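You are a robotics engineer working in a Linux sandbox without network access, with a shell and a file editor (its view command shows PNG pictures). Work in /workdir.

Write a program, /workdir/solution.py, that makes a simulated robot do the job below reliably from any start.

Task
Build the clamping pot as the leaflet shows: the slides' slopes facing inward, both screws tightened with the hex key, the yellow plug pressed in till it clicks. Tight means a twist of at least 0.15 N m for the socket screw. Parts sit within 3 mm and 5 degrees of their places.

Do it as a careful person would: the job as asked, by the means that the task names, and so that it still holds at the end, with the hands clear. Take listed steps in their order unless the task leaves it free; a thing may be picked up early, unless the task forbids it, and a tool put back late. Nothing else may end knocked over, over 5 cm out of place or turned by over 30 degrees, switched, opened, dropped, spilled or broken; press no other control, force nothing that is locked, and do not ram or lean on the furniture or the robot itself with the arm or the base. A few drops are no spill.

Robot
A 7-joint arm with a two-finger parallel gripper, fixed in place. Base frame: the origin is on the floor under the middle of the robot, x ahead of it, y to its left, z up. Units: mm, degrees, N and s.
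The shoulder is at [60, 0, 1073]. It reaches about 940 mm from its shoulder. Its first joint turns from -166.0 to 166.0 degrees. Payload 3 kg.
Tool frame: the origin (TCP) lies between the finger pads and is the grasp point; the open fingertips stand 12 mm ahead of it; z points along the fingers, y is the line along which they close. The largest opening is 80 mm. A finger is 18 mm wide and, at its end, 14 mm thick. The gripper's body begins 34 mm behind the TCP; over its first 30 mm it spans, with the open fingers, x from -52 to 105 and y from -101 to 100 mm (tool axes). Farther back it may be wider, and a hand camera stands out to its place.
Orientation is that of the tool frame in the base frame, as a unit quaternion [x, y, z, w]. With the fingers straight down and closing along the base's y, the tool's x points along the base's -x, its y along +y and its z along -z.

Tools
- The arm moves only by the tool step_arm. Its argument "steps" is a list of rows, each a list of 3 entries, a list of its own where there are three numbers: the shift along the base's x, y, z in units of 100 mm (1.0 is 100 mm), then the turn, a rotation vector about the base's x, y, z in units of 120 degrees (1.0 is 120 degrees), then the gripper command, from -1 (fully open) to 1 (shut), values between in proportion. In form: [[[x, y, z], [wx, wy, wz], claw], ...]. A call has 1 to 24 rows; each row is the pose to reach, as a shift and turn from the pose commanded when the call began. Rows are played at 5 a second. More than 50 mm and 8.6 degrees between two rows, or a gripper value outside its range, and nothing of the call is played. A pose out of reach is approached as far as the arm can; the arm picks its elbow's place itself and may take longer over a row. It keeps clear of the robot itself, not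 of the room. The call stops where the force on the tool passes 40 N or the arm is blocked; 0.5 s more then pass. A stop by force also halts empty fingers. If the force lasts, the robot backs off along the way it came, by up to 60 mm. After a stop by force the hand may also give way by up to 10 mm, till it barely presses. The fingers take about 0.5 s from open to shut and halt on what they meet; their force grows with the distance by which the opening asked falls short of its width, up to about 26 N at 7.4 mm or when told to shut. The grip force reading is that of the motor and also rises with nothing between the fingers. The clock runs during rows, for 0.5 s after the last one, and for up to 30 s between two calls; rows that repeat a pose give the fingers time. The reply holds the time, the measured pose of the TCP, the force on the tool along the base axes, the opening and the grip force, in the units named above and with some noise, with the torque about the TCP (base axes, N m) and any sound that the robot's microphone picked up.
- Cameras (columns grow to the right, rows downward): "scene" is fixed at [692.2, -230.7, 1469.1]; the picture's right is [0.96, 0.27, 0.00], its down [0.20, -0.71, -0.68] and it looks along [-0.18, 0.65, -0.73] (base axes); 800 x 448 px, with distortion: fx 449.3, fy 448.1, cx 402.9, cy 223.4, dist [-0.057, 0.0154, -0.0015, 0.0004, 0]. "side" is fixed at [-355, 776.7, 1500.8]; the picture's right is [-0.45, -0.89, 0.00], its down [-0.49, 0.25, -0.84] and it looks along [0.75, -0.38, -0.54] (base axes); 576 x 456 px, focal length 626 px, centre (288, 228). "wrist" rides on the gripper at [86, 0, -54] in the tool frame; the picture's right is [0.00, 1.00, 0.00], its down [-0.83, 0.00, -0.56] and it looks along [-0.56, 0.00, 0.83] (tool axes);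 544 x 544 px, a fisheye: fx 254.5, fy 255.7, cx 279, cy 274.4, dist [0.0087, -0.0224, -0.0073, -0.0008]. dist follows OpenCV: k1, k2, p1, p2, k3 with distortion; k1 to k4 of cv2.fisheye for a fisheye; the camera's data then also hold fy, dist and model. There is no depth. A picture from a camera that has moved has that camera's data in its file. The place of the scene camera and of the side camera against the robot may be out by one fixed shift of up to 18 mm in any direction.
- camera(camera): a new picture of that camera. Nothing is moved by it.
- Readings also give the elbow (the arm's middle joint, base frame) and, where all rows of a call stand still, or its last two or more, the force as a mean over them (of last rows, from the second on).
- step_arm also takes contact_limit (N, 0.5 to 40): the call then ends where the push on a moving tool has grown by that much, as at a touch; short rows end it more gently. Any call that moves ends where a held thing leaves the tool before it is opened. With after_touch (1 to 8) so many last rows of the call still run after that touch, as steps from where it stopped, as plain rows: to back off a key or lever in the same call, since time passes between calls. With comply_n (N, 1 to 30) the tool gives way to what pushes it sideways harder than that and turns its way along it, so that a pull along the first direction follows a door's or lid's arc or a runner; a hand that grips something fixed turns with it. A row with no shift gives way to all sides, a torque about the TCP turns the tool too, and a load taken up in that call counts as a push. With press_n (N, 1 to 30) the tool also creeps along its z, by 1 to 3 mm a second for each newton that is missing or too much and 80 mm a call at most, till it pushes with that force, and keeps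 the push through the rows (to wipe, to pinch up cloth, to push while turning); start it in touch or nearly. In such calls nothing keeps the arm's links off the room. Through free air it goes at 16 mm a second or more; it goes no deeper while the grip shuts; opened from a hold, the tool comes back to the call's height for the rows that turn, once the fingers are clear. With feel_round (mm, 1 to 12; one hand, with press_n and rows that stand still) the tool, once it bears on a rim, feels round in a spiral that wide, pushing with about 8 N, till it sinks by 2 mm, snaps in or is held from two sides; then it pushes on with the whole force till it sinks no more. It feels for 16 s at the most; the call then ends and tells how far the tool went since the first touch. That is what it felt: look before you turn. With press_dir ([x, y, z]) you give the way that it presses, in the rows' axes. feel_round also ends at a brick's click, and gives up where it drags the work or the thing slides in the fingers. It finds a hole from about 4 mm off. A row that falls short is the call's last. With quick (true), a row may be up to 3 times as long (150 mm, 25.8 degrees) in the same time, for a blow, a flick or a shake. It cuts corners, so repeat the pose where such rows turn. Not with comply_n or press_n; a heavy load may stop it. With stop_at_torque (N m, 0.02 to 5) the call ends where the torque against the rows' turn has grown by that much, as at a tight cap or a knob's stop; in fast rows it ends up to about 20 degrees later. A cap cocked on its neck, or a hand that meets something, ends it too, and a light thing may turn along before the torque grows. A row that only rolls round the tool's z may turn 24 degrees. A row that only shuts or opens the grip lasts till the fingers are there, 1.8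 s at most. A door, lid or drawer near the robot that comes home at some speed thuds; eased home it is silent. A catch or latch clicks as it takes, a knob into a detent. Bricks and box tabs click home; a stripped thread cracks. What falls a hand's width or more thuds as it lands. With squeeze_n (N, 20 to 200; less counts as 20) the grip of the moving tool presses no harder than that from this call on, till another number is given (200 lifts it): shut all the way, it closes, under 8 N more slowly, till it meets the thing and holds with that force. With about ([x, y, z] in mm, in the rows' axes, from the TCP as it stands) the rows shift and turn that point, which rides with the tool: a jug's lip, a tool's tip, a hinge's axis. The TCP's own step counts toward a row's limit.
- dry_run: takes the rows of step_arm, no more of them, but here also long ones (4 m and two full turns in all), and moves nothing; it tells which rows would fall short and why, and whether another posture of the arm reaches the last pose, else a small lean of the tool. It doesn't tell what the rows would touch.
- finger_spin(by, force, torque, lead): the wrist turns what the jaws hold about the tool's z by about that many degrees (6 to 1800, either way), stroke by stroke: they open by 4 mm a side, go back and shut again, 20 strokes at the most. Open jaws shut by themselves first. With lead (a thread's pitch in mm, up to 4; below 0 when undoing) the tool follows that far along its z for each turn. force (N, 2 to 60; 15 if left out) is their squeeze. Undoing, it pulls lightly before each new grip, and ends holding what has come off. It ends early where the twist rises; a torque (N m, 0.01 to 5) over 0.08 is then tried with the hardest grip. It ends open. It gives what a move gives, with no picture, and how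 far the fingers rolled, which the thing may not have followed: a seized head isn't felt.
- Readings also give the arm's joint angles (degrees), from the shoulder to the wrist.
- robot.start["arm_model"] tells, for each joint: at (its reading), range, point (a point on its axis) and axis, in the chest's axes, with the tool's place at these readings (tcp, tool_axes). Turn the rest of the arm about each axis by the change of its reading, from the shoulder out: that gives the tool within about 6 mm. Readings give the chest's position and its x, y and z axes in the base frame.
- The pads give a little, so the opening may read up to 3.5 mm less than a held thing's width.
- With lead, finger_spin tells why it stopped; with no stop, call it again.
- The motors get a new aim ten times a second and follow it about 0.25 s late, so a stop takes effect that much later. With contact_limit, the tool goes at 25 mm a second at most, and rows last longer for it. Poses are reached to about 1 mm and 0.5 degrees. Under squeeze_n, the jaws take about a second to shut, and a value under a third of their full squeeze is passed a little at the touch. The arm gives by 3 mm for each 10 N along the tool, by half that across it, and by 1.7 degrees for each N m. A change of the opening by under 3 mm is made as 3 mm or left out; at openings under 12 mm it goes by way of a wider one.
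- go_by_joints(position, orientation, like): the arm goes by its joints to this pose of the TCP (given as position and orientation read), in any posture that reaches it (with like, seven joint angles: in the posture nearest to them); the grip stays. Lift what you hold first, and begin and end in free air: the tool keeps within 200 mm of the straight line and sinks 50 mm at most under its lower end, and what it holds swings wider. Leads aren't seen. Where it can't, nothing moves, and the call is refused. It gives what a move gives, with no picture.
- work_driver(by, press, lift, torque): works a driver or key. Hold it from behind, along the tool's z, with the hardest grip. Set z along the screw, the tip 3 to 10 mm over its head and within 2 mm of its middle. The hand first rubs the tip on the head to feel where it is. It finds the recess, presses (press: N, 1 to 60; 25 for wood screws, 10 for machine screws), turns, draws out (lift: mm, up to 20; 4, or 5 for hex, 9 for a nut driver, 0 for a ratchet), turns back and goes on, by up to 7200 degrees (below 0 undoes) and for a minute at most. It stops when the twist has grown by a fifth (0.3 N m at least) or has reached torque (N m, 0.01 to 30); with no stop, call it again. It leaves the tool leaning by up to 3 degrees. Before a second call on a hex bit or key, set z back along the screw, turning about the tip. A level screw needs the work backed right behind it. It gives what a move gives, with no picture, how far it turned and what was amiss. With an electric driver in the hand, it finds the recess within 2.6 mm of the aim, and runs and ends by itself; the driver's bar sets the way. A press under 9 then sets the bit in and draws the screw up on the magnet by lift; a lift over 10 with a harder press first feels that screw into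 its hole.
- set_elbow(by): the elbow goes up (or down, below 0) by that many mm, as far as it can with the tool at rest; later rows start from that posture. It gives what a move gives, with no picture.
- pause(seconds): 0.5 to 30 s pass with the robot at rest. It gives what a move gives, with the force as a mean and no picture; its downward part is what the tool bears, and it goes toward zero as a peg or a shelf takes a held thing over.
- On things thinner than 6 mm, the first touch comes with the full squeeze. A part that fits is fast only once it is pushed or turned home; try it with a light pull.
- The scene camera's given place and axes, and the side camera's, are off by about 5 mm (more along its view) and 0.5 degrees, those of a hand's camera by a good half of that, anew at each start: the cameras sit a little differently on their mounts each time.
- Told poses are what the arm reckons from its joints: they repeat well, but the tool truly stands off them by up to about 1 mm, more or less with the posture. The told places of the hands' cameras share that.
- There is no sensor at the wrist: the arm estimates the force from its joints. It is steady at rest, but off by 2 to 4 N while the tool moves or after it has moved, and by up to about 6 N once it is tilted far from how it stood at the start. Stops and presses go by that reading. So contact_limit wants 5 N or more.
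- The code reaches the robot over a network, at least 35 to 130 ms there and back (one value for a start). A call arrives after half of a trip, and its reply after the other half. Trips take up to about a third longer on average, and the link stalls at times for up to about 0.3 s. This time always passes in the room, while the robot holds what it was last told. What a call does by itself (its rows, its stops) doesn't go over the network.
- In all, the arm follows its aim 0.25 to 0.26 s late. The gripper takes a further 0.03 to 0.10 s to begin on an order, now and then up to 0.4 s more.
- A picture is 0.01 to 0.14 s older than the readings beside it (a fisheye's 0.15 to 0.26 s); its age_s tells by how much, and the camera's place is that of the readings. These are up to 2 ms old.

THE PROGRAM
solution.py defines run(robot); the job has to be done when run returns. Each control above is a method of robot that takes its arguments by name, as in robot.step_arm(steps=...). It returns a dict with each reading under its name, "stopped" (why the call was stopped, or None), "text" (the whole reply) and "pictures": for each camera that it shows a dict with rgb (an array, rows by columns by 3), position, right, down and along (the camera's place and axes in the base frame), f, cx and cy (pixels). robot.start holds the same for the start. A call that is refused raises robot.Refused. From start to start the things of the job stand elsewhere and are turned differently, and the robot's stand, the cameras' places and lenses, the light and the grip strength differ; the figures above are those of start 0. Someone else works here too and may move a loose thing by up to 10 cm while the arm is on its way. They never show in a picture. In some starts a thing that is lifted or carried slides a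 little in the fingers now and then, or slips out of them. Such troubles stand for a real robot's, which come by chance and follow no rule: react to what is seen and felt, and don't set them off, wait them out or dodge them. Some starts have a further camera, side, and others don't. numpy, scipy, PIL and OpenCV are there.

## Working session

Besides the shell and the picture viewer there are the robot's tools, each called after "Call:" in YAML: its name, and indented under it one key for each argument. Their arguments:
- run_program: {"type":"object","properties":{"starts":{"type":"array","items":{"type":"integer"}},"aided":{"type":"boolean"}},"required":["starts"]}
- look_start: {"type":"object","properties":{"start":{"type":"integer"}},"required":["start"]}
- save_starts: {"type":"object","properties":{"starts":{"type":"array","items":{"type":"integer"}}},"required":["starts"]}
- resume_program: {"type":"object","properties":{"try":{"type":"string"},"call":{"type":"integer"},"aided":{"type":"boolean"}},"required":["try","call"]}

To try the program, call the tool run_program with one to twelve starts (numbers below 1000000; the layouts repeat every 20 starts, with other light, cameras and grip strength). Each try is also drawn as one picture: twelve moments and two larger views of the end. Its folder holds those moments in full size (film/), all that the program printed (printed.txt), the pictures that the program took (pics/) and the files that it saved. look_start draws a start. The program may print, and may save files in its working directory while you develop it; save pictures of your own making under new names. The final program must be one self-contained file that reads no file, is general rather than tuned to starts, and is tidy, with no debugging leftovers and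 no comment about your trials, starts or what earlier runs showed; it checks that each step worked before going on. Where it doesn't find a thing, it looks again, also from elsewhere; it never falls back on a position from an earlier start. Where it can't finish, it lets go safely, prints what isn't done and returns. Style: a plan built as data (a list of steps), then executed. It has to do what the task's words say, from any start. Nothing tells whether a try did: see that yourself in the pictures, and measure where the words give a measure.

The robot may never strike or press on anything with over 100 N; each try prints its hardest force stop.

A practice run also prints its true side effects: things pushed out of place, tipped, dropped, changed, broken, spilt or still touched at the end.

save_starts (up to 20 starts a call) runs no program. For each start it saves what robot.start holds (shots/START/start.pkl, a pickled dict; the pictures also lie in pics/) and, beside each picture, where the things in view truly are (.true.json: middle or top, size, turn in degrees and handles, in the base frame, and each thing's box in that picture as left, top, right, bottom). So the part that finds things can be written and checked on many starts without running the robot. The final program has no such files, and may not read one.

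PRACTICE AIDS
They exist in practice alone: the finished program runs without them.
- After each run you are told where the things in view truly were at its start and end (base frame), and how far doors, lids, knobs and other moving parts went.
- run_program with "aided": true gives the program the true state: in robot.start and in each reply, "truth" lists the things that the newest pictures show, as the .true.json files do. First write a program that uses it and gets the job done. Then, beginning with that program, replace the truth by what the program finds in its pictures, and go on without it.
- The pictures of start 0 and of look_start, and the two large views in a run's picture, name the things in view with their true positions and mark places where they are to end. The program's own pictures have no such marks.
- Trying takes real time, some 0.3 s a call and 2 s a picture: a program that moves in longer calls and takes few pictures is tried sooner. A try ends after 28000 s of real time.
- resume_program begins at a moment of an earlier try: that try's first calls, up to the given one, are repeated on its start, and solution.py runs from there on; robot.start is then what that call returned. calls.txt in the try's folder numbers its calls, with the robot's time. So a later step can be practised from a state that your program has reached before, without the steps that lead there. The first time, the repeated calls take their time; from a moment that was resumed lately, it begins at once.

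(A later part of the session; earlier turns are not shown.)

```bash
cd /workdir && cat src/80_job.py src/90_plan.py
```

```text
# ---------------------------------------------------------------- building the pot

@dataclass
class Fitting:
    """Where the parts of one kind go, and how they get there."""
    kind: Kind
    seats: list             # their poses in the axes of the base
    lead: list              # the offsets from the seat (outward, up) that they pass; at the last one they are let go
    most_lean: float        # of the tool as it brings them
    slack: float            # how far short of each offset they may stop
    feel: float = 3.0       # how far round they are felt into their hole if they stop sooner
    base: str = "housing"


HEAD_TOP, TIGHT_TIP, PLUG_TOP = 32.0, 25.5, 43.5        # above the housing: a loose screw, the key in a tight one, the plug


def outward(seat):
    return level(heading(seat[:3, 3]))


class Job(Bench):
    """The steps of the job."""

    def __init__(self, robot):
        super().__init__(robot)
        self.upset = False      # whether the hand has yet to be freed after a mishap
        self.taken = None       # the move by which the load was taken
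        self.width = None       # the opening as the fingers closed on it
        self.tight = []
        self.clicked = False
        self.key_yaw, self.key_as_found = None, False

    # ------------------------------------------------------------ taking and letting go

    def choose(self, kind, moves_of):
        """A part of that kind that is really there, and a move for it that the arm can make."""
        def urgency(part):
            return np.linalg.norm((part.middle - self.housing[:3, 3])[:2]) > 80, self.doubt(part), part.rest

        for listed in sorted(self.listed(kind), key=urgency):
            self.loose.remove(listed)
            part = self.confirm(listed)
            if not self.credible(part):
                self.letdowns.append(listed)
                break
            self.loose.insert(0, part)
            moves = iter(moves_of(part))
            tried = list(itertools.islice(moves, 2 * self.doubt(part)))
            for move in itertools.chain(itertools.islice(moves, 12), tried):
                end = move.goal @ inverse(move.held)
                if self.arm.reaches(shifted(move.tool, move.way[-1]), move.tool, shifted(end, 40 * Z), end):
                    return part, move
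            self.letdowns.append(part)
        self.known = False
        raise Mishap(f"no {kind.name} could be taken")

    def close_on(self, part, move):
        def fail(reason):
            self.letdowns.append(part)
            raise Mishap(f"{reason} the {part.kind.name}")

        arm = self.arm
        arm.grip(move.opening)
        self.travel(shifted(move.tool, move.way[-1]))
        seen = settle(part.kind, part.pose, [arm.look()], self.things(part), (0.7, 0.7, 0.1, 0.1, 0.1, 1))
        if seen.score < 0.2 and not self.doubt(part):
            fail("the camera lost sight of")
        tool = shifted(move.tool, (seen.middle - part.middle).clip(-1.5, 1.5) * (seen.score > POSSIBLE))
        way = [shifted(tool, shift) for shift in move.way]
        if not arm.creep(*way[-2::-1], tool):
            if np.linalg.norm(arm.pose[:3, 3] - tool[:3, 3]) > 2.5:
                arm.move(*(pose for pose in way if pose[2, 3] > arm.pose[2, 3]), step=15)
                fail("the fingers met something beside")
            arm.move(shifted(arm.pose, 0.6 * Z))
        arm.grip(0)
        if abs(arm.opening + 1 - move.width) > 2.5:
            self.known = arm.opening > 3
            arm.grip(move.opening)
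            arm.move(*way, step=15)
            fail("the fingers did not close on")
        self.loose.remove(part)
        self.taken = replace(move, tool=tool, held=shifted(move.held, carry(inverse(arm.pose), tool[:3, 3]) * (1, 0, 1)))
        self.load, self.width, self.searches, arm.heard = Thing(part.kind, self.taken.held), arm.opening, 0, ""

    def take(self, part, move):
        self.close_on(part, move)
        self.arm.move(*(shifted(self.taken.tool, shift) for shift in move.way), step=15)
        self.check_grip()

    def holding(self):
        return self.load is not None and self.arm.opening > self.width - 3 and "left the tool" not in self.arm.text

    def check_grip(self):
        if not self.holding():
            raise Mishap(f"the {self.load.kind.name} slipped out")

    def lead_in(self, poses, slack, feel):
        """Creeps through the poses with the load, going on from wherever it touches. Returns whether it came to the last."""
        arm = self.arm
        arm.move(poses[0], step=8, settle=2)
        offset = (poses[0] - arm.pose)[:3, 3].clip(-1, 1) * (np.linalg.norm(arm.force) < 6)
        for pose in poses[1:]:
            self.check_grip()
            arm.creep(shifted(pose, offset))
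            if feel and self.holding() and arm.pose[2, 3] > pose[2, 3] + slack:
                arm.play([arm.aim] * 4, press_n=9, feel_round=feel, press_dir=[0, 0, -1])
            self.check_grip()
            if arm.pose[2, 3] > pose[2, 3] + slack:
                return False
            if arm.stopped:
                offset = (arm.pose - pose)[:3, 3] * (1, 1, 0)
        return True

    def let_go(self):
        """Opens the fingers a little and draws them up. Returns the part as it was when they opened."""
        arm = self.arm
        part, self.load = Thing(self.load.kind, arm.pose @ self.load.pose), None
        if arm.force[2] > 6:
            arm.move(arm.pose)
        arm.grip(self.width + 1 + RELEASE)
        arm.move(shifted(arm.aim, 45 * Z), step=15)
        return part

    def put_back(self):
        """Returns the load to where it was taken. The key is turned across, so that it leaves the plug free."""
        move, kind = self.taken, self.load.kind
        if kind is KINDS["key"] and stands(Thing(kind, move.tool @ move.held)):
            self.check_key()
            tray, grip = self.fixtures["tray"].pose, inverse(self.load.pose)
            self.insert(KEY_BACK, min(KEY_BACK.seats, key=lambda seat: strain(tray @ seat @ grip)))
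        else:
            self.travel(shifted(move.tool, move.way[-1]))
            self.lead_in([shifted(move.tool, shift) for shift in (*move.way[::-1], 0.5 * Z)], 9, 4 * bool(kind.nests))
        self.loose.insert(0, self.let_go())

    def recover(self):
        """Gets the hand into the open, and puts back what it still holds."""
        arm, dropped = self.arm, self.load and not self.holding()
        arm.move(shifted(arm.aim, Z * max(10, BENCH_GUESS + 110 - arm.aim[2, 3])), step=15)
        if dropped or self.load and not self.holding():
            self.load, self.known = None, False
        if self.load:
            self.put_back()
            self.letdowns.append(self.loose[0])
        self.upset = False

    def withdraw(self):
        """Leaves whatever is still in the fingers on what is under it, and lifts the hand clear."""
        arm = self.arm
        if self.holding():
            arm.creep(shifted(arm.aim, Z * (BENCH_GUESS - arm.aim[2, 3])))
            self.let_go()
        arm.move(shifted(arm.aim, Z * max(0, BENCH_GUESS + 250 - arm.aim[2, 3])))

    # ------------------------------------------------------------ fitting parts

    def see(self, name, view):
        """The housing's or the tray's pose as the view shows it, which takes out the error of the arm's present posture."""
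        fixture = self.fixtures[name]
        shape = COVER if name == "housing" and self.count(KINDS["cover"]) else fixture.shape
        hiders = [thing for thing in (*self.built(), *self.loose) if thing.shape is not shape]
        hiders.append(Thing(self.load.kind, view.tool @ self.load.pose))
        for spread, windows in (((1, 1, 0.5, 0.1, 0.1, 0.4), (3, 2, 1.5)), ((5, 5, 0.5, 0.1, 0.1, 3), (12, 8, 5, 3, 2, 1.5))):
            pose, agree = fit(shape, fixture.pose, [view], spread, windows, hiders)
            if agree > 0.35:
                if np.linalg.norm(change_between(fixture.pose, pose)) > 2:
                    fixture.pose = pose
                return pose
        self.known = False
        raise Mishap(f"the {name} is not where it stood")

    def insert(self, fitting, seat):
        """Carries the load to a seat and leads it in."""
        def path(base):
            return [base @ shifted(seat, away * outward(seat) + up * Z) @ inverse(self.load.pose) for away, up in fitting.lead]

        self.travel(shifted(path(self.fixtures[fitting.base].pose)[0], 8 * Z))
        self.check_grip()
        if not self.lead_in(path(self.see(fitting.base, self.arm.look())), fitting.slack, fitting.feel):
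            raise Mishap(f"the {fitting.kind.name} did not go in")

    def bring(self, fitting, seats):
        """Brings a part into one of the seats and returns that seat, or puts it down where it can be held better."""
        kind, drop, base = fitting.kind, fitting.lead[-1][1] * Z, self.fixtures[fitting.base].pose

        def moves_of(part):
            goals, places = [shifted(base @ seat, drop) for seat in seats], self.free_places(part)[:2 + self.doubt(part)]
            return Planner(self.things(part)).choices(part, goals, fitting.most_lean, places)

        part, move = self.choose(kind, moves_of)
        self.take(part, move)
        if move.settled is not None:
            tool = move.goal @ inverse(self.load.pose)
            self.travel(shifted(tool, 25 * Z))
            self.lead_in([shifted(tool, 12 * Z), tool], np.inf, 0)
            self.let_go()
            self.loose.insert(0, Thing(kind, move.settled))
            return None
        seat = inverse(base) @ shifted(move.goal, -drop)
        self.insert(fitting, seat)
        self.let_go()
        return seat

    def fit_part(self, fitting):
        """Fits one part, and looks whether it is in its seat."""
        kind = fitting.kind
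        seats = [seat for seat in fitting.seats if not any(alike(Thing(kind, seat), part, 5, 180) for part in self.fitted if part.kind is kind)]
        if (seat := self.bring(fitting, seats)) is None:
            return
        meant, self.known = Thing(kind, self.housing @ seat), False
        views = self.look_closely(meant)
        seen = examine(settle(kind, meant.pose, views, self.things(), (1.5, 1.5, 1.5, 4, 4, 4)), views, self.things())
        self.known = seen.score > 0.15
        if not self.known or not alike(seen, meant, 4.5, 14):
            self.loose.insert(0, seen)
            raise Mishap(f"the {kind.name} is not in its seat")
        self.fitted.append(Thing(kind, seat))

    # ------------------------------------------------------------ the key and the plug

    def key_moves(self, key):
        """Moves that take a standing key by its handle, from straight above, and turn it to the way it first stood."""
        if not stands(key):
            return []
        handle, yaw, held = carry(key.pose, KEY_GRIP * Z), heading(key.pose[:, 0]), pose_of(KEY_GRIP * Z, DOWN)
        self.key_yaw = yaw if self.key_yaw is None else self.key_yaw
        pairs = [[pose_of(handle, tool_turn(yaw + flip + twist)) for twist in (0, wrap(self.key_yaw - yaw, 180))] for flip in (0, 180)]
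        pairs.sort(key=lambda pair: (len(between(*pair)), max(map(strain, pair))))
        return [Move(start, [(KEY_DEPTH + 20) * Z], 40, 18.5, held, end @ held) for start, end in pairs]

    def fallen_keys(self):
        return [key for key in self.listed(KINDS["key"]) if not stands(key)]

    def key_is_out(self):
        """Whether the key is in the hand, or lies where it may yet be picked up."""
        return self.load is not None and self.load.kind is KINDS["key"] or any(self.doubt(key) < 3 for key in self.fallen_keys())

    def stand_key_up(self):
        if (seat := self.bring(KEY_UP, KEY_UP.seats)) is not None:
            self.loose.append(Thing(KINDS["key"], self.fixtures["tray"].pose @ seat))

    def see_key(self, view):
        """Finds by its black tip how far the key has swung in the fingers, and returns that angle."""
        def match(swung):
            pose = view.tool @ pose_of(rotation=turn(Y * swung)) @ self.taken.held
            points, pixels, _, normals = outline(view, KEY_TIP, pose, (), True)
            steps = sample(view.mask("black"), pixels - 1.5 * normals) - sample(view.mask("black"), pixels + 1.5 * normals)
            end, *sides = (steps[abs(points[:, 2] - height) < half] for height, half in ((0, 1), (5, 3), (13, 5)))
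            return end.sum() / max(6, len(end)) * min(ramp(side.sum() / max(6, len(side)), 0.05, 0.25) for side in sides)

        swung = max(np.arange(-12, 12.1, 0.2), key=match)
        swung *= match(swung) > 0.15
        self.load = Thing(self.load.kind, pose_of(rotation=turn(Y * swung)) @ self.taken.held)
        return swung

    def key_over(self, tip, yaw):
        """The tool pose that has the key's tip at that point."""
        return pose_of(tip - tool_turn(yaw) @ self.load.pose[:3, 3], tool_turn(yaw))

    def check_key(self):
        """Looks at the key's tip with bare cover behind it. Returns the view, and how far the key has swung."""
        yaw = heading(self.housing[:3, 3] - SHOULDER) + 45
        yaw += wrap(heading(self.housing[:, 0]) - yaw, 90)
        self.travel(self.key_over(self.housing[:3, 3] + 26 * level(yaw) + (COVER_DISC + 35) * Z, yaw))
        self.check_grip()
        view = self.arm.look()
        return view, self.see_key(view)

    def set_key(self, hole):
        """Brings the key's tip a little over a screw's head."""
        view, swung = self.check_key()
        if abs(swung) > 1.8:
            raise Mishap("the key has swung in the fingers")
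        tip = carry(self.see("housing", view), (*hole, HEAD_TOP + 6))
        above = self.key_over(tip, heading(self.housing[:3, 3] - SHOULDER) + 45)
        self.arm.move(shifted(above, 10 * Z), above, step=6, settle=2)
        self.check_grip()

    def draw_key(self, rise):
        """Lifts the key out of the socket. If it sticks, the twist that is left in it is eased."""
        arm = self.arm
        above = arm.aim[:3, 3] + rise * Z
        for limit in (12, 12, 16, 25):
            if arm.move(pose_of(above, arm.aim[:3, :3]), step=2, contact_limit=limit):
                return
            arm.move(nudged(arm.pose, np.array([0, 0, -0.5, 0, 0, 1.5])))
        raise Mishap("the key sticks in the screw")

    def tighten(self):
        """Tightens one screw, once the key is in the hand."""
        if self.fallen_keys():
            return self.stand_key_up()
        if not self.load:
            return self.take(*self.choose(KINDS["key"], self.key_moves))
        arm, hole, misses = self.arm, SCREW_HOLES[len(self.tight)], 0
        for _ in range(8):
            self.set_key(hole)
            arm.read(arm.robot.work_driver(by=3600, press=10, lift=5, torque=0.6))
            arm.lose_aim()
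            tip, why = carry(inverse(self.housing) @ arm.pose, self.load.pose[:3, 3])[2], arm.stopped or ""
            self.check_grip()
            self.draw_key(max(4, HEAD_TOP + 10 - tip))
            if ("twist" in why or "torque" in why) and tip < TIGHT_TIP:
                return self.tight.append(hole)
            misses = misses + 1 if why else 0
            if misses == 3:
                break
        raise Mishap("the key did not get the screw tight")

    def return_key(self):
        return self.put_back() if self.load else self.stand_key_up()

    def restore_key(self):
        """Twists the key in its holder till it is seen to stand as it did at first."""
        if self.fallen_keys():
            return self.stand_key_up()
        key, move = self.choose(KINDS["key"], self.key_moves)
        self.key_as_found = abs(wrap(heading(key.pose[:, 0]) - self.key_yaw, 180)) < 10
        if not self.key_as_found:
            self.close_on(key, move)
            self.arm.move(pose_of(self.arm.aim[:3, 3], (move.goal @ inverse(move.held))[:3, :3]), settle=2)
            self.loose.append(self.let_go())

    def press_plug(self):
        arm, centre = self.arm, self.housing[:3, 3]
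        tool = pose_of(centre + Z * (PLUG_TOP + 12), tool_turn(heading(centre - SHOULDER)))
        arm.grip(16)
        self.travel(shifted(tool, 12 * Z))
        arm.creep(shifted(tool, Z))
        for force in (24, 30):
            arm.play([arm.aim] * 12, press_n=force)
            self.clicked = "snap" in arm.heard or "click" in arm.heard
            if self.clicked:
                break
        arm.move(shifted(arm.aim, 30 * Z), step=10, settle=2)
        if not self.clicked:
            raise Mishap("the plug did not click")


# ---------------------------------------------------------------- the plan

CHANNELS = [upright((0, 0, 0), yaw) for yaw in range(0, 360, 90)]
BUSH_IN = Fitting(KINDS["bush"], [pose_of((0, 0, -12.5))], [(0, 20), (0, 0.5)], 45, slack=9)
SLIDES_IN = Fitting(KINDS["slide"], [channel @ pose_of((25.9, 0, 0.5)) for channel in CHANNELS],
                    [(5, 14), (5, 2), (0, 2), (0, 0.7)], 15, slack=2.5)
SPRINGS_IN = Fitting(KINDS["spring"], [channel @ pose_of((47.9, 0, 0.5), turn(90 * Y)) for channel in CHANNELS],
                     [(6, 20), (6, 9), (-2, 9), (-2, 2.7)], 15, slack=2.5, feel=0)
PINS_IN = Fitting(KINDS["pin"], [pose_of((*hole, -11.5)) for hole in DOWEL_HOLES], [(0, 19), (0, 0.5)], 55, slack=8)
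COVER_ON = Fitting(KINDS["cover"], [np.eye(4)], [(0, 26), (0, 0.3)], 25, slack=12)
SCREWS_IN = Fitting(KINDS["screw"], [pose_of((*hole, -1)) for hole in SCREW_HOLES], [(0, 26), (0, 4)], 55, slack=10)
PLUG_IN = Fitting(KINDS["plug"], [pose_of((0, 0, 25.8))], [(0, 14), (0, 1.5)], 45, slack=2.5)
KEY_BACK = Fitting(KINDS["key"], [upright((*KEY_HOLDER, -18), yaw) for yaw in (0, 180)],
                   [(0, KEY_DEPTH + 12), (0, 0.5)], 0, slack=14, feel=5, base="tray")
KEY_UP = Fitting(KINDS["key"], KINDS["key"].nests[::4], [(0, KEY_DEPTH + 10), (0, 18)], 55, slack=8, feel=5, base="tray")


@dataclass(eq=False)
class Step:
    title: str
    action: Callable        # gets the step a bit further
    done: Callable
    tries: int              # how many actions it may take in all


def fitting_step(title, fitting):
    kind = fitting.kind
    return Step(title, lambda job: job.fit_part(fitting), lambda job: job.count(kind) == kind.count, 15 + 8 * kind.count)


PLAN = [
    Step("free the hand", Job.recover, lambda job: not job.upset, 60),
    Step("find the parts", Job.survey, lambda job: job.known, 40),
    fitting_step("put the bush into the bore", BUSH_IN),
    fitting_step("put the slides into the channels, slopes inward", SLIDES_IN),
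    fitting_step("put the springs behind the slides", SPRINGS_IN),
    fitting_step("put the pins into the green holes", PINS_IN),
    fitting_step("put the cover on the pins", COVER_ON),
    fitting_step("put the screws into their holes", SCREWS_IN),
    Step("tighten both screws with the hex key", Job.tighten, lambda job: len(job.tight) == len(SCREW_HOLES), 24),
    Step("put the key back", Job.return_key, lambda job: not job.key_is_out(), 12),
    fitting_step("put the plug into the cover", PLUG_IN),
    Step("press the plug in till it clicks", Job.press_plug, lambda job: job.clicked, 3),
    Step("leave the key as it stood", Job.restore_key, lambda job: job.key_as_found, 12),
]


def run(robot):
    """Always works on the first step that is not done, so that a mishap leads back to the steps that put it right."""
    job, tries = Job(robot), collections.Counter()
    while to_do := [step for step in PLAN if not step.done(job)]:
        step = to_do[0]
        tries[step] += 1
        try:
            if tries[step] > step.tries:
                raise Trouble("it did not work after many tries")
            step.action(job)
            if step.done(job):
                print(f"Done: {step.title}.")
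        except (Mishap, robot.Refused) as mishap:
            print(f"Mishap: {mishap}.")
            job.upset = True
        except Trouble as trouble:
            print(f"Stopped: {trouble}. Not done: {'; '.join(step.title for step in to_do)}.")
            with contextlib.suppress(Mishap, robot.Refused):
                job.recover()
            break
    job.withdraw()
```

Call:
run_program:
  starts: [111,112,113,114,115,116,117,119,120,121,122,129]
  aided: true

```text
start 111: the program ran to its end; ended at 1628 s after 822 calls; force stops 0; side effects: none; picture: runs/028_start111/film.png
truly, at the start (base frame, mm): pot housing middle [430.0, 433.0, 762.0], turned -45.0 degrees; bronze slide middle [233.0, 530.0, 760.0], turned -45.0 degrees; die spring middle [274.0, 489.0, 760.0], turned 45.0 degrees; bronze slide middle [216.0, 588.0, 748.0], turned -131.0 degrees; die spring middle [310.0, 525.0, 760.0], turned 45.0 degrees; bronze slide middle [304.0, 601.0, 760.0], turned -45.0 degrees; die spring middle [345.0, 560.0, 760.0], turned 45.0 degrees; bronze slide middle [180.0, 516.0, 748.0], turned 102.0 degrees; die spring middle [380.0, 595.0, 760.0], turned 45.0 degrees; centre bush middle [520.0, 301.0, 779.0], turned -48.0 degrees; pot cover middle [617.0, 328.0, 780.0], turned -48.0 degrees; dowel pin middle [449.0, 245.0, 761.0], turned -48.0 degrees; dowel pin middle [426.0, 209.0, 755.0], turned -13.0 degrees; socket screw middle [482.0, 275.0, 763.0], turned -48.0 degrees; socket screw middle [508.0, 245.0, 763.0], turned -48.0 degrees; chip plug middle [517.0, 170.0, 766.0], turned -48.0 degrees
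truly, at the end (base frame, mm): pot housing middle [430.0, 433.0, 762.0], turned -45.0 degrees; bronze slide middle [412.0, 414.0, 785.0], turned -135.0 degrees; die spring middle [396.0, 466.0, 785.0], turned 45.0 degrees; bronze slide middle [411.0, 451.0, 785.0], turned 135.0 degrees; die spring middle [464.0, 400.0, 785.0], turned 45.0 degrees; bronze slide middle [448.0, 415.0, 785.0], turned -45.0 degrees; die spring middle [396.0, 399.0, 785.0], turned -47.0 degrees; bronze slide middle [449.0, 452.0, 785.0], turned 45.0 degrees; die spring middle [464.0, 467.0, 785.0], turned -45.0 degrees; centre bush middle [430.0, 433.0, 787.0], turned -33.0 degrees; pot cover middle [430.0, 433.0, 800.0], turned -45.0 degrees; dowel pin middle [476.0, 433.0, 787.0], turned -1.0 degrees; dowel pin middle [384.0, 433.0, 787.0], turned -54.0 degrees; socket screw middle [430.0, 387.0, 794.0], turned -169.0 degrees; socket screw middle [430.0, 479.0, 794.0], turned -79.0 degrees; chip plug middle [430.0, 433.0, 818.0], turned -4.0 degrees
Mishap: stopped in row 15: the held thing left the tool; the commanded pose is now the measured one.

start 112: the program ran to its end; ended at 1625 s after 830 calls; force stops 0; side effects: none; picture: runs/028_start112/film.png
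truly, at the start (base frame, mm): pot housing middle [529.0, 391.0, 762.0], turned -40.0 degrees; bronze slide middle [325.0, 532.0, 760.0], turned 150.0 degrees; die spring middle [382.0, 460.0, 760.0], turned 47.0 degrees; bronze slide middle [384.0, 558.0, 760.0], turned 53.0 degrees; die spring middle [416.0, 497.0, 760.0], turned 47.0 degrees; bronze slide middle [423.0, 599.0, 760.0], turned 131.0 degrees; die spring middle [450.0, 533.0, 760.0], turned 47.0 degrees; bronze slide middle [500.0, 627.0, 746.0], turned 50.0 degrees; die spring middle [484.0, 570.0, 760.0], turned 47.0 degrees; centre bush middle [631.0, 249.0, 779.0], turned -45.0 degrees; pot cover middle [727.0, 281.0, 780.0], turned -45.0 degrees; dowel pin middle [516.0, 199.0, 755.0], turned -73.0 degrees; dowel pin middle [656.0, 84.0, 755.0], turned -167.0 degrees; socket screw middle [588.0, 266.0, 745.0], turned 168.0 degrees; socket screw middle [622.0, 194.0, 763.0], turned -45.0 degrees; chip plug middle [635.0, 119.0, 766.0], turned -45.0 degrees
truly, at the end (base frame, mm): pot housing middle [529.0, 391.0, 762.0], turned -40.0 degrees; bronze slide middle [509.0, 408.0, 785.0], turned 140.0 degrees; die spring middle [498.0, 355.0, 785.0], turned -39.0 degrees; bronze slide middle [545.0, 411.0, 785.0], turned 51.0 degrees; die spring middle [565.0, 361.0, 785.0], turned 50.0 degrees; bronze slide middle [549.0, 375.0, 785.0], turned -40.0 degrees; die spring middle [492.0, 421.0, 785.0], turned 50.0 degrees; bronze slide middle [512.0, 371.0, 785.0], turned -129.0 degrees; die spring middle [559.0, 427.0, 785.0], turned 141.0 degrees; centre bush middle [528.0, 391.0, 787.0], turned 28.0 degrees; pot cover middle [529.0, 391.0, 800.0], turned -40.0 degrees; dowel pin middle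 [483.0, 387.0, 787.0], turned -40.0 degrees; dowel pin middle [575.0, 395.0, 787.0], turned -117.0 degrees; socket screw middle [533.0, 345.0, 794.0], turned 154.0 degrees; socket screw middle [525.0, 437.0, 794.0], turned -60.0 degrees; chip plug middle [529.0, 391.0, 819.0], turned -11.0 degrees

start 113: the program ran to its end; ended at 1962 s after 877 calls; force stops 0; side effects: none; picture: runs/028_start113/film.png
truly, at the start (base frame, mm): pot housing middle [384.0, 447.0, 762.0], turned 51.0 degrees; bronze slide middle [205.0, 565.0, 760.0], turned 161.0 degrees; die spring middle [238.0, 528.0, 760.0], turned 46.0 degrees; bronze slide middle [247.0, 606.0, 760.0], turned 9.0 degrees; die spring middle [272.0, 564.0, 760.0], turned 46.0 degrees; bronze slide middle [265.0, 640.0, 760.0], turned -44.0 degrees; die spring middle [307.0, 600.0, 760.0], turned 46.0 degrees; bronze slide middle [331.0, 714.0, 748.0], turned -76.0 degrees; die spring middle [342.0, 636.0, 760.0], turned 46.0 degrees; centre bush middle [490.0, 320.0, 779.0], turned -45.0 degrees; pot cover middle [586.0, 352.0, 780.0], turned -45.0 degrees; dowel pin middle [423.0, 317.0, 755.0], turned -55.0 degrees; dowel pin middle [450.0, 233.0, 761.0], turned -45.0 degrees; socket screw middle [453.0, 293.0, 763.0], turned -45.0 degrees; socket screw middle [636.0, 270.0, 745.0], turned -71.0 degrees; chip plug middle [494.0, 189.0, 766.0], turned -45.0 degrees
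truly, at the end (base frame, mm): pot housing middle [384.0, 447.0, 762.0], turned 51.0 degrees; bronze slide middle [400.0, 468.0, 785.0], turned 51.0 degrees; die spring middle [353.0, 411.0, 785.0], turned -38.0 degrees; bronze slide middle [404.0, 431.0, 785.0], turned -40.0 degrees; die spring middle [414.0, 485.0, 785.0], turned -40.0 degrees; bronze slide middle [367.0, 427.0, 785.0], turned -129.0 degrees; die spring middle [347.0, 477.0, 785.0], turned 51.0 degrees; bronze slide middle [363.0, 464.0, 785.0], turned 141.0 degrees; die spring middle [421.0, 417.0, 785.0], turned 51.0 degrees; centre bush middle [384.0, 447.0, 787.0], turned -27.0 degrees; pot cover middle [384.0, 447.0, 800.0], turned 50.0 degrees; dowel pin middle [388.0, 402.0, 787.0], turned -92.0 degrees; dowel pin middle [379.0, 493.0, 787.0], turned 35.0 degrees; socket screw middle [338.0, 443.0, 794.0], turned 151.0 degrees; socket screw middle [430.0, 452.0, 794.0], turned -97.0 degrees; chip plug middle [384.0, 447.0, 818.0], turned -7.0 degrees
Mishap: the camera lost sight of the spring.
Mishap: the key has swung in the fingers.

start 114: the program ran to its end; ended at 1964 s after 967 calls; force stops 1, the hardest at 40 N; side effects: none; picture: runs/028_start114/film.png
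truly, at the start (base frame, mm): pot housing middle [575.0, 348.0, 762.0], turned 69.0 degrees; bronze slide middle [371.0, 460.0, 760.0], turned -47.0 degrees; die spring middle [410.0, 417.0, 760.0], turned 43.0 degrees; bronze slide middle [407.0, 494.0, 760.0], turned -47.0 degrees; die spring middle [447.0, 451.0, 760.0], turned 43.0 degrees; bronze slide middle [412.0, 564.0, 748.0], turned -134.0 degrees; die spring middle [484.0, 485.0, 760.0], turned 43.0 degrees; bronze slide middle [374.0, 541.0, 748.0], turned -136.0 degrees; die spring middle [520.0, 519.0, 760.0], turned 43.0 degrees; centre bush middle [664.0, 167.0, 779.0], turned -39.0 degrees; pot cover middle [755.0, 208.0, 780.0], turned -39.0 degrees; dowel pin middle [601.0, 101.0, 761.0], turned -39.0 degrees; dowel pin middle [632.0, 76.0, 761.0], turned -39.0 degrees; socket screw middle [629.0, 135.0, 763.0], turned -39.0 degrees; socket screw middle [660.0, 110.0, 763.0], turned -39.0 degrees; chip plug middle [680.0, 37.0, 766.0], turned -39.0 degrees
truly, at the end (base frame, mm): pot housing middle [575.0, 348.0, 762.0], turned 69.0 degrees; bronze slide middle [566.0, 323.0, 785.0], turned -110.0 degrees; die spring middle [620.0, 331.0, 785.0], turned -111.0 degrees; bronze slide middle [551.0, 357.0, 785.0], turned 159.0 degrees; die spring middle [558.0, 303.0, 785.0], turned -20.0 degrees; bronze slide middle [585.0, 373.0, 785.0], turned 69.0 degrees; die spring middle [531.0, 365.0, 785.0], turned -111.0 degrees; bronze slide middle [600.0, 339.0, 785.0], turned -21.0 degrees; die spring middle [592.0, 393.0, 785.0], turned -21.0 degrees; centre bush middle [575.0, 348.0, 787.0], turned -32.0 degrees; pot cover middle [575.0, 347.0, 800.0], turned 69.0 degrees; socket screw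 middle [617.0, 367.0, 794.0], turned -122.0 degrees; socket screw middle [533.0, 329.0, 794.0], turned 126.0 degrees; chip plug middle [575.0, 347.0, 818.0], turned -24.0 degrees; orange hex key middle [714.0, 78.0, 799.0], turned 129.0 degrees; cover board middle [712.0, 155.0, 764.0], turned -39.0 degrees
Mishap: the fingers met something beside the pin.
Mishap: the fingers met something beside the pin.
Mishap: the fingers met something beside the pin.
Mishap: the fingers met something beside the pin.
Mishap: the fingers met something beside the pin.
Mishap: the fingers met something beside the pin.
Mishap: the fingers met something beside the pin.
Mishap: stopped in row 19: the force on the tool passed its limit at 40 N (the readings are from after the stop); the commanded pose is now the measured one.

start 115: the program ran to its end; ended at 1602 s after 786 calls; force stops 1, the hardest at 40 N; side effects: none; picture: runs/028_start115/film.png
truly, at the start (base frame, mm): pot housing middle [462.0, 526.0, 762.0], turned -57.0 degrees; bronze slide middle [293.0, 636.0, 760.0], turned -55.0 degrees; die spring middle [328.0, 614.0, 760.0], turned 54.0 degrees; bronze slide middle [293.0, 699.0, 760.0], turned 173.0 degrees; die spring middle [358.0, 655.0, 760.0], turned 54.0 degrees; bronze slide middle [340.0, 729.0, 760.0], turned -36.0 degrees; die spring middle [387.0, 695.0, 760.0], turned 54.0 degrees; bronze slide middle [369.0, 770.0, 760.0], turned -36.0 degrees; die spring middle [416.0, 736.0, 760.0], turned 54.0 degrees; centre bush middle [561.0, 391.0, 779.0], turned -45.0 degrees; pot cover middle [656.0, 423.0, 780.0], turned -45.0 degrees; dowel pin middle [451.0, 345.0, 755.0], turned 105.0 degrees; dowel pin middle [471.0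, 300.0, 755.0], turned -172.0 degrees; socket screw middle [523.0, 363.0, 763.0], turned -45.0 degrees; socket screw middle [667.0, 291.0, 745.0], turned -3.0 degrees; chip plug middle [564.0, 260.0, 766.0], turned -45.0 degrees
truly, at the end (base frame, mm): pot housing middle [462.0, 526.0, 762.0], turned -57.0 degrees; bronze slide middle [476.0, 505.0, 785.0], turned -56.0 degrees; die spring middle [436.0, 566.0, 785.0], turned -147.0 degrees; bronze slide middle [448.0, 548.0, 785.0], turned 124.0 degrees; die spring middle [423.0, 500.0, 785.0], turned -57.0 degrees; bronze slide middle [441.0, 512.0, 785.0], turned -147.0 degrees; die spring middle [502.0, 553.0, 785.0], turned -57.0 degrees; bronze slide middle [484.0, 541.0, 785.0], turned 33.0 degrees; die spring middle [488.0, 487.0, 785.0], turned -147.0 degrees; centre bush middle [462.0, 526.0, 787.0], turned -34.0 degrees; pot cover middle [462.0, 526.0, 800.0], turned -57.0 degrees; dowel pin middle [417.0, 536.0, 787.0], turned 136.0 degrees; dowel pin middle [507.0, 517.0, 787.0], turned -175.0 degrees; socket screw middle [472.0, 571.0, 794.0], turned -153.0 degrees; socket screw middle [453.0, 481.0, 794.0], turned 178.0 degrees; chip plug middle [462.0, 527.0, 819.0], turned -12.0 degrees
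Mishap: the fingers did not close on the pin.

start 116: the program ran to its end; ended at 1504 s after 738 calls; force stops 0; side effects: none; picture: runs/028_start116/film.png
truly, at the start (base frame, mm): pot housing middle [597.0, 448.0, 762.0], turned 57.0 degrees; bronze slide middle [384.0, 580.0, 760.0], turned -80.0 degrees; die spring middle [427.0, 515.0, 760.0], turned 43.0 degrees; bronze slide middle [423.0, 592.0, 760.0], turned -46.0 degrees; die spring middle [463.0, 550.0, 760.0], turned 43.0 degrees; bronze slide middle [460.0, 626.0, 760.0], turned -46.0 degrees; die spring middle [500.0, 584.0, 760.0], turned 43.0 degrees; bronze slide middle [479.0, 691.0, 760.0], turned 68.0 degrees; die spring middle [536.0, 619.0, 760.0], turned 43.0 degrees; centre bush middle [667.0, 285.0, 779.0], turned -45.0 degrees; pot cover middle [762.0, 317.0, 780.0], turned -45.0 degrees; dowel pin middle [620.0, 301.0, 755.0], turned -90.0 degrees; dowel pin middle [553.0, 223.0, 755.0], turned 54.0 degrees; socket screw middle [629.0, 257.0, 763.0], turned -45.0 degrees; socket screw middle [658.0, 229.0, 763.0], turned -45.0 degrees; chip plug middle [676.0, 96.0, 754.0], turned 33.0 degrees
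truly, at the end (base frame, mm): pot housing middle [597.0, 448.0, 762.0], turned 57.0 degrees; bronze slide middle [575.0, 463.0, 785.0], turned 147.0 degrees; die spring middle [557.0, 474.0, 785.0], turned 57.0 degrees; bronze slide middle [582.0, 426.0, 785.0], turned -124.0 degrees; die spring middle [636.0, 422.0, 785.0], turned 57.0 degrees; bronze slide middle [618.0, 434.0, 785.0], turned -33.0 degrees; die spring middle [622.0, 488.0, 785.0], turned -33.0 degrees; bronze slide middle [611.0, 470.0, 785.0], turned 57.0 degrees; die spring middle [570.0, 408.0, 785.0], turned 147.0 degrees; centre bush middle [597.0, 448.0, 787.0], turned -33.0 degrees; pot cover middle [597.0, 448.0, 800.0], turned 56.0 degrees; dowel pin middle [587.0, 493.0, 787.0], turned -113.0 degrees; dowel pin middle [606.0, 403.0, 787.0], turned 157.0 degrees; socket screw middle [642.0, 458.0, 794.0], turned 166.0 degrees; socket screw middle [552.0, 439.0, 794.0], turned -108.0 degrees; chip plug middle [597.0, 448.0, 818.0], turned -11.0 degrees

start 117: the program ran to its end; ended at 1534 s after 792 calls; force stops 0; side effects: none; picture: runs/028_start117/film.png
truly, at the start (base frame, mm): pot housing middle [567.0, 418.0, 762.0], turned -57.0 degrees; bronze slide middle [465.0, 634.0, 760.0], turned 154.0 degrees; die spring middle [416.0, 489.0, 760.0], turned 45.0 degrees; bronze slide middle [369.0, 525.0, 760.0], turned 107.0 degrees; die spring middle [451.0, 525.0, 760.0], turned 45.0 degrees; bronze slide middle [445.0, 601.0, 760.0], turned -45.0 degrees; die spring middle [486.0, 560.0, 760.0], turned 45.0 degrees; bronze slide middle [373.0, 610.0, 751.0], turned -47.0 degrees; die spring middle [522.0, 595.0, 760.0], turned 45.0 degrees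; centre bush middle [667.0, 285.0, 779.0], turned -45.0 degrees; pot cover middle [762.0, 317.0, 780.0], turned -45.0 degrees; dowel pin middle [603.0, 165.0, 755.0], turned -57.0 degrees; dowel pin middle [634.0, 140.0, 755.0], turned -127.0 degrees; socket screw middle [629.0, 257.0, 763.0], turned -45.0 degrees; socket screw middle [730.0, 154.0, 745.0], turned -17.0 degrees; chip plug middle [670.0, 154.0, 766.0], turned -45.0 degrees
truly, at the end (base frame, mm): pot housing middle [567.0, 418.0, 762.0], turned -57.0 degrees; bronze slide middle [553.0, 440.0, 785.0], turned 124.0 degrees; die spring middle [540.0, 459.0, 785.0], turned 33.0 degrees; bronze slide middle [589.0, 432.0, 785.0], turned 33.0 degrees; die spring middle [607.0, 444.0, 786.0], turned 123.0 degrees; bronze slide middle [545.0, 404.0, 785.0], turned -147.0 degrees; die spring middle [593.0, 378.0, 785.0], turned 33.0 degrees; bronze slide middle [581.0, 396.0, 785.0], turned -57.0 degrees; die spring middle [527.0, 392.0, 785.0], turned -57.0 degrees; centre bush middle [567.0, 418.0, 787.0], turned -48.0 degrees; pot cover middle [567.0, 418.0, 800.0], turned -57.0 degrees; socket screw middle [576.0, 463.0, 794.0], turned -82.0 degrees; socket screw middle [557.0, 373.0, 794.0], turned 139.0 degrees; chip plug middle [567.0, 418.0, 818.0], turned -24.0 degrees; orange hex key middle [708.0, 192.0, 799.0], turned -135.0 degrees; cover board middle [714.0, 269.0, 764.0], turned -45.0 degrees

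start 119: the program ran to its end; ended at 1555 s after 809 calls; force stops 0; side effects: none; picture: runs/028_start119/film.png
truly, at the start (base frame, mm): pot housing middle [485.0, 411.0, 762.0], turned -49.0 degrees; bronze slide middle [308.0, 599.0, 748.0], turned -142.0 degrees; die spring middle [348.0, 482.0, 760.0], turned 46.0 degrees; bronze slide middle [344.0, 546.0, 760.0], turned -127.0 degrees; die spring middle [383.0, 518.0, 760.0], turned 46.0 degrees; bronze slide middle [333.0, 619.0, 748.0], turned 77.0 degrees; die spring middle [418.0, 554.0, 760.0], turned 46.0 degrees; bronze slide middle [402.0, 688.0, 748.0], turned -33.0 degrees; die spring middle [452.0, 590.0, 760.0], turned 46.0 degrees; centre bush middle [596.0, 285.0, 779.0], turned -45.0 degrees; pot cover middle [692.0, 317.0, 780.0], turned -45.0 degrees; dowel pin middle [575.0, 329.0, 755.0], turned -80.0 degrees; dowel pin middle [544.0, 295.0, 755.0], turned -44.0 degrees; socket screw middle [559.0, 257.0, 763.0], turned -45.0 degrees; socket screw middle [761.0, 249.0, 745.0], turned -157.0 degrees; chip plug middle [600.0, 154.0, 766.0], turned -45.0 degrees
truly, at the end (base frame, mm): pot housing middle [485.0, 411.0, 762.0], turned -49.0 degrees; bronze slide middle [467.0, 430.0, 785.0], turned 131.0 degrees; die spring middle [515.0, 375.0, 785.0], turned 41.0 degrees; bronze slide middle [501.0, 392.0, 785.0], turned -49.0 degrees; die spring middle [520.0, 442.0, 785.0], turned -49.0 degrees; bronze slide middle [504.0, 428.0, 785.0], turned 42.0 degrees; die spring middle [449.0, 379.0, 785.0], turned -49.0 degrees; bronze slide middle [465.0, 393.0, 785.0], turned -139.0 degrees; die spring middle [454.0, 447.0, 785.0], turned 41.0 degrees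; centre bush middle [484.0, 411.0, 787.0], turned 41.0 degrees; pot cover middle [484.0, 411.0, 800.0], turned -49.0 degrees; dowel pin middle [531.0, 408.0, 787.0], turned 143.0 degrees; dowel pin middle [439.0, 414.0, 787.0], turned -3.0 degrees; socket screw middle [488.0, 456.0, 794.0], turned -178.0 degrees; socket screw middle [482.0, 365.0, 794.0], turned 174.0 degrees; chip plug middle [484.0, 411.0, 819.0], turned -31.0 degrees

start 120: the program ran to its end; ended at 1424 s after 728 calls; force stops 0; side effects: none; picture: runs/028_start120/film.png
truly, at the start (base frame, mm): pot housing middle [621.0, 444.0, 762.0], turned -44.0 degrees; bronze slide middle [428.0, 595.0, 760.0], turned -149.0 degrees; die spring middle [387.0, 491.0, 760.0], turned 28.0 degrees; bronze slide middle [385.0, 585.0, 760.0], turned -141.0 degrees; die spring middle [431.0, 515.0, 760.0], turned 28.0 degrees; bronze slide middle [456.0, 621.0, 760.0], turned -96.0 degrees; die spring middle [475.0, 539.0, 760.0], turned 28.0 degrees; bronze slide middle [518.0, 617.0, 760.0], turned 63.0 degrees; die spring middle [519.0, 563.0, 760.0], turned 28.0 degrees; centre bush middle [667.0, 285.0, 779.0], turned -45.0 degrees; pot cover middle [762.0, 317.0, 780.0], turned -45.0 degrees; dowel pin middle [624.0, 304.0, 755.0], turned 97.0 degrees; dowel pin middle [627.0, 198.0, 761.0], turned -45.0 degrees; socket screw middle [626.0, 143.0, 745.0], turned 132.0 degrees; socket screw middle [658.0, 229.0, 763.0], turned -45.0 degrees; chip plug middle [669.0, 85.0, 749.0], turned -130.0 degrees
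truly, at the end (base frame, mm): pot housing middle [621.0, 444.0, 762.0], turned -44.0 degrees; bronze slide middle [640.0, 426.0, 785.0], turned -44.0 degrees; die spring middle [587.0, 477.0, 785.0], turned 46.0 degrees; bronze slide middle [603.0, 462.0, 785.0], turned 136.0 degrees; die spring middle [588.0, 410.0, 785.0], turned -44.0 degrees; bronze slide middle [603.0, 425.0, 785.0], turned -134.0 degrees; die spring middle [654.0, 478.0, 785.0], turned -44.0 degrees; bronze slide middle [639.0, 462.0, 785.0], turned 46.0 degrees; die spring middle [655.0, 411.0, 785.0], turned 46.0 degrees; centre bush middle [621.0, 444.0, 787.0], turned -44.0 degrees; pot cover middle [621.0, 443.0, 800.0], turned -44.0 degrees; dowel pin middle [667.0, 445.0, 787.0], turned -33.0 degrees; dowel pin middle [575.0, 443.0, 787.0], turned -55.0 degrees; socket screw middle [622.0, 398.0, 794.0], turned 133.0 degrees; socket screw middle [620.0, 490.0, 794.0], turned -71.0 degrees; chip plug middle [621.0, 443.0, 818.0], turned -132.0 degrees

start 121: the program ran to its end; ended at 1784 s after 1006 calls; force stops 0; side effects: none; picture: runs/028_start121/film.png
truly, at the start (base frame, mm): pot housing middle [569.0, 396.0, 762.0], turned -44.0 degrees; bronze slide middle [399.0, 607.0, 760.0], turned -44.0 degrees; die spring middle [394.0, 462.0, 760.0], turned 47.0 degrees; bronze slide middle [340.0, 571.0, 748.0], turned 41.0 degrees; die spring middle [428.0, 499.0, 760.0], turned 47.0 degrees; bronze slide middle [419.0, 575.0, 760.0], turned -43.0 degrees; die spring middle [461.0, 536.0, 760.0], turned 47.0 degrees; bronze slide middle [510.0, 509.0, 748.0], turned 61.0 degrees; die spring middle [495.0, 572.0, 760.0], turned 47.0 degrees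; centre bush middle [631.0, 250.0, 779.0], turned -45.0 degrees; pot cover middle [727.0, 281.0, 780.0], turned -45.0 degrees; dowel pin middle [651.0, 329.0, 755.0], turned 143.0 degrees; dowel pin middle [590.0, 56.0, 755.0], turned 175.0 degrees; socket screw middle [522.0, 197.0, 745.0], turned 51.0 degrees; socket screw middle [798.0, 227.0, 745.0], turned -73.0 degrees; chip plug middle [635.0, 119.0, 766.0], turned -45.0 degrees
truly, at the end (base frame, mm): pot housing middle [569.0, 396.0, 762.0], turned -44.0 degrees; bronze slide middle [587.0, 378.0, 785.0], turned -44.0 degrees; die spring middle [535.0, 429.0, 785.0], turned -134.0 degrees; bronze slide middle [587.0, 414.0, 785.0], turned 46.0 degrees; die spring middle [536.0, 361.0, 785.0], turned -44.0 degrees; bronze slide middle [551.0, 377.0, 785.0], turned -134.0 degrees; die spring middle [602.0, 430.0, 786.0], turned -45.0 degrees; bronze slide middle [550.0, 414.0, 785.0], turned 136.0 degrees; die spring middle [602.0, 363.0, 785.0], turned -134.0 degrees; centre bush middle [568.0, 396.0, 787.0], turned 23.0 degrees; pot cover middle [568.0, 396.0, 800.0], turned -45.0 degrees; dowel pin middle [523.0, 395.0, 787.0], turned -169.0 degrees; dowel pin middle [615.0, 396.0, 787.0], turned 150.0 degrees; socket screw middle [568.0, 442.0, 794.0], turned 8.0 degrees; socket screw middle [569.0, 350.0, 794.0], turned 175.0 degrees; chip plug middle [569.0, 396.0, 819.0], turned -32.0 degrees
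Mishap: stopped in row 7: the held thing left the tool; the commanded pose is now the measured one.
Mishap: stopped in row 9: the held thing left the tool; the commanded pose is now the measured one.

start 122: the program ran to its end; ended at 1449 s after 779 calls; force stops 1, the hardest at 40 N; side effects: none; picture: runs/028_start122/film.png
truly, at the start (base frame, mm): pot housing middle [548.0, 380.0, 762.0], turned 130.0 degrees; bronze slide middle [401.0, 556.0, 760.0], turned -43.0 degrees; die spring middle [396.0, 460.0, 760.0], turned 52.0 degrees; bronze slide middle [363.0, 490.0, 760.0], turned -72.0 degrees; die spring middle [427.0, 500.0, 760.0], turned 52.0 degrees; bronze slide middle [337.0, 533.0, 760.0], turned -142.0 degrees; die spring middle [457.0, 539.0, 760.0], turned 52.0 degrees; bronze slide middle [463.0, 658.0, 748.0], turned -34.0 degrees; die spring middle [488.0, 579.0, 760.0], turned 52.0 degrees; centre bush middle [630.0, 259.0, 779.0], turned -44.0 degrees; pot cover middle [725.0, 292.0, 780.0], turned -44.0 degrees; dowel pin middle [562.0, 199.0, 761.0], turned -44.0 degrees; dowel pin middle [549.0, 235.0, 755.0], turned -127.0 degrees; socket screw middle [593.0, 231.0, 763.0], turned -44.0 degrees; socket screw middle [621.0, 203.0, 763.0], turned -44.0 degrees; chip plug middle [635.0, 128.0, 766.0], turned -44.0 degrees
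truly, at the end (base frame, mm): pot housing middle [548.0, 380.0, 762.0], turned 130.0 degrees; bronze slide middle [565.0, 360.0, 785.0], turned -50.0 degrees; die spring middle [512.0, 349.0, 785.0], turned -50.0 degrees; bronze slide middle [528.0, 363.0, 785.0], turned -140.0 degrees; die spring middle [585.0, 411.0, 785.0], turned -50.0 degrees; bronze slide middle [568.0, 396.0, 785.0], turned 40.0 degrees; die spring middle [517.0, 417.0, 785.0], turned 40.0 degrees; bronze slide middle [532.0, 400.0, 785.0], turned 130.0 degrees; die spring middle [579.0, 343.0, 785.0], turned -140.0 degrees; centre bush middle [548.0, 380.0, 787.0], turned -37.0 degrees; pot cover middle [548.0, 379.0, 800.0], turned -50.0 degrees; dowel pin middle [503.0, 384.0, 787.0], turned -13.0 degrees; dowel pin middle [594.0, 376.0, 787.0], turned 93.0 degrees; socket screw middle [544.0, 334.0, 794.0], turned -86.0 degrees; socket screw middle [552.0, 425.0, 794.0], turned -75.0 degrees; chip plug middle [549.0, 380.0, 819.0], turned -23.0 degrees

start 129: the program ran to its end; ended at 1375 s after 708 calls; force stops 0; side effects: none; picture: runs/028_start129/film.png
truly, at the start (base frame, mm): pot housing middle [426.0, 405.0, 762.0], turned -52.0 degrees; bronze slide middle [206.0, 554.0, 760.0], turned 139.0 degrees; die spring middle [271.0, 494.0, 760.0], turned 45.0 degrees; bronze slide middle [264.0, 571.0, 760.0], turned -44.0 degrees; die spring middle [306.0, 530.0, 760.0], turned 45.0 degrees; bronze slide middle [308.0, 624.0, 760.0], turned 128.0 degrees; die spring middle [341.0, 566.0, 760.0], turned 45.0 degrees; bronze slide middle [392.0, 566.0, 760.0], turned 97.0 degrees; die spring middle [376.0, 602.0, 760.0], turned 45.0 degrees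; centre bush middle [525.0, 285.0, 779.0], turned -45.0 degrees; pot cover middle [621.0, 317.0, 780.0], turned -45.0 degrees; dowel pin middle [451.0, 267.0, 755.0], turned 15.0 degrees; dowel pin middle [641.0, 416.0, 755.0], turned 40.0 degrees; socket screw middle [488.0, 257.0, 763.0], turned -45.0 degrees; socket screw middle [595.0, 150.0, 745.0], turned 175.0 degrees; chip plug middle [529.0, 154.0, 766.0], turned -45.0 degrees
truly, at the end (base frame, mm): pot housing middle [426.0, 405.0, 762.0], turned -52.0 degrees; bronze slide middle [441.0, 385.0, 785.0], turned -52.0 degrees; die spring middle [455.0, 368.0, 786.0], turned -142.0 degrees; bronze slide middle [405.0, 389.0, 785.0], turned -142.0 degrees; die spring middle [397.0, 443.0, 785.0], turned 38.0 degrees; bronze slide middle [447.0, 421.0, 785.0], turned 38.0 degrees; die spring middle [388.0, 377.0, 785.0], turned -52.0 degrees; bronze slide middle [410.0, 426.0, 785.0], turned 128.0 degrees; die spring middle [464.0, 434.0, 785.0], turned -52.0 degrees; centre bush middle [425.0, 405.0, 787.0], turned 60.0 degrees; pot cover middle [425.0, 405.0, 800.0], turned -52.0 degrees; dowel pin middle [380.0, 411.0, 787.0], turned 38.0 degrees; dowel pin middle [471.0, 399.0, 787.0], turned -9.0 degrees; socket screw middle [432.0, 451.0, 794.0], turned -148.0 degrees; socket screw middle [420.0, 360.0, 794.0], turned -169.0 degrees; chip plug middle [425.0, 405.0, 819.0], turned -11.0 degrees
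Mishap: the camera lost sight of the slide.
```

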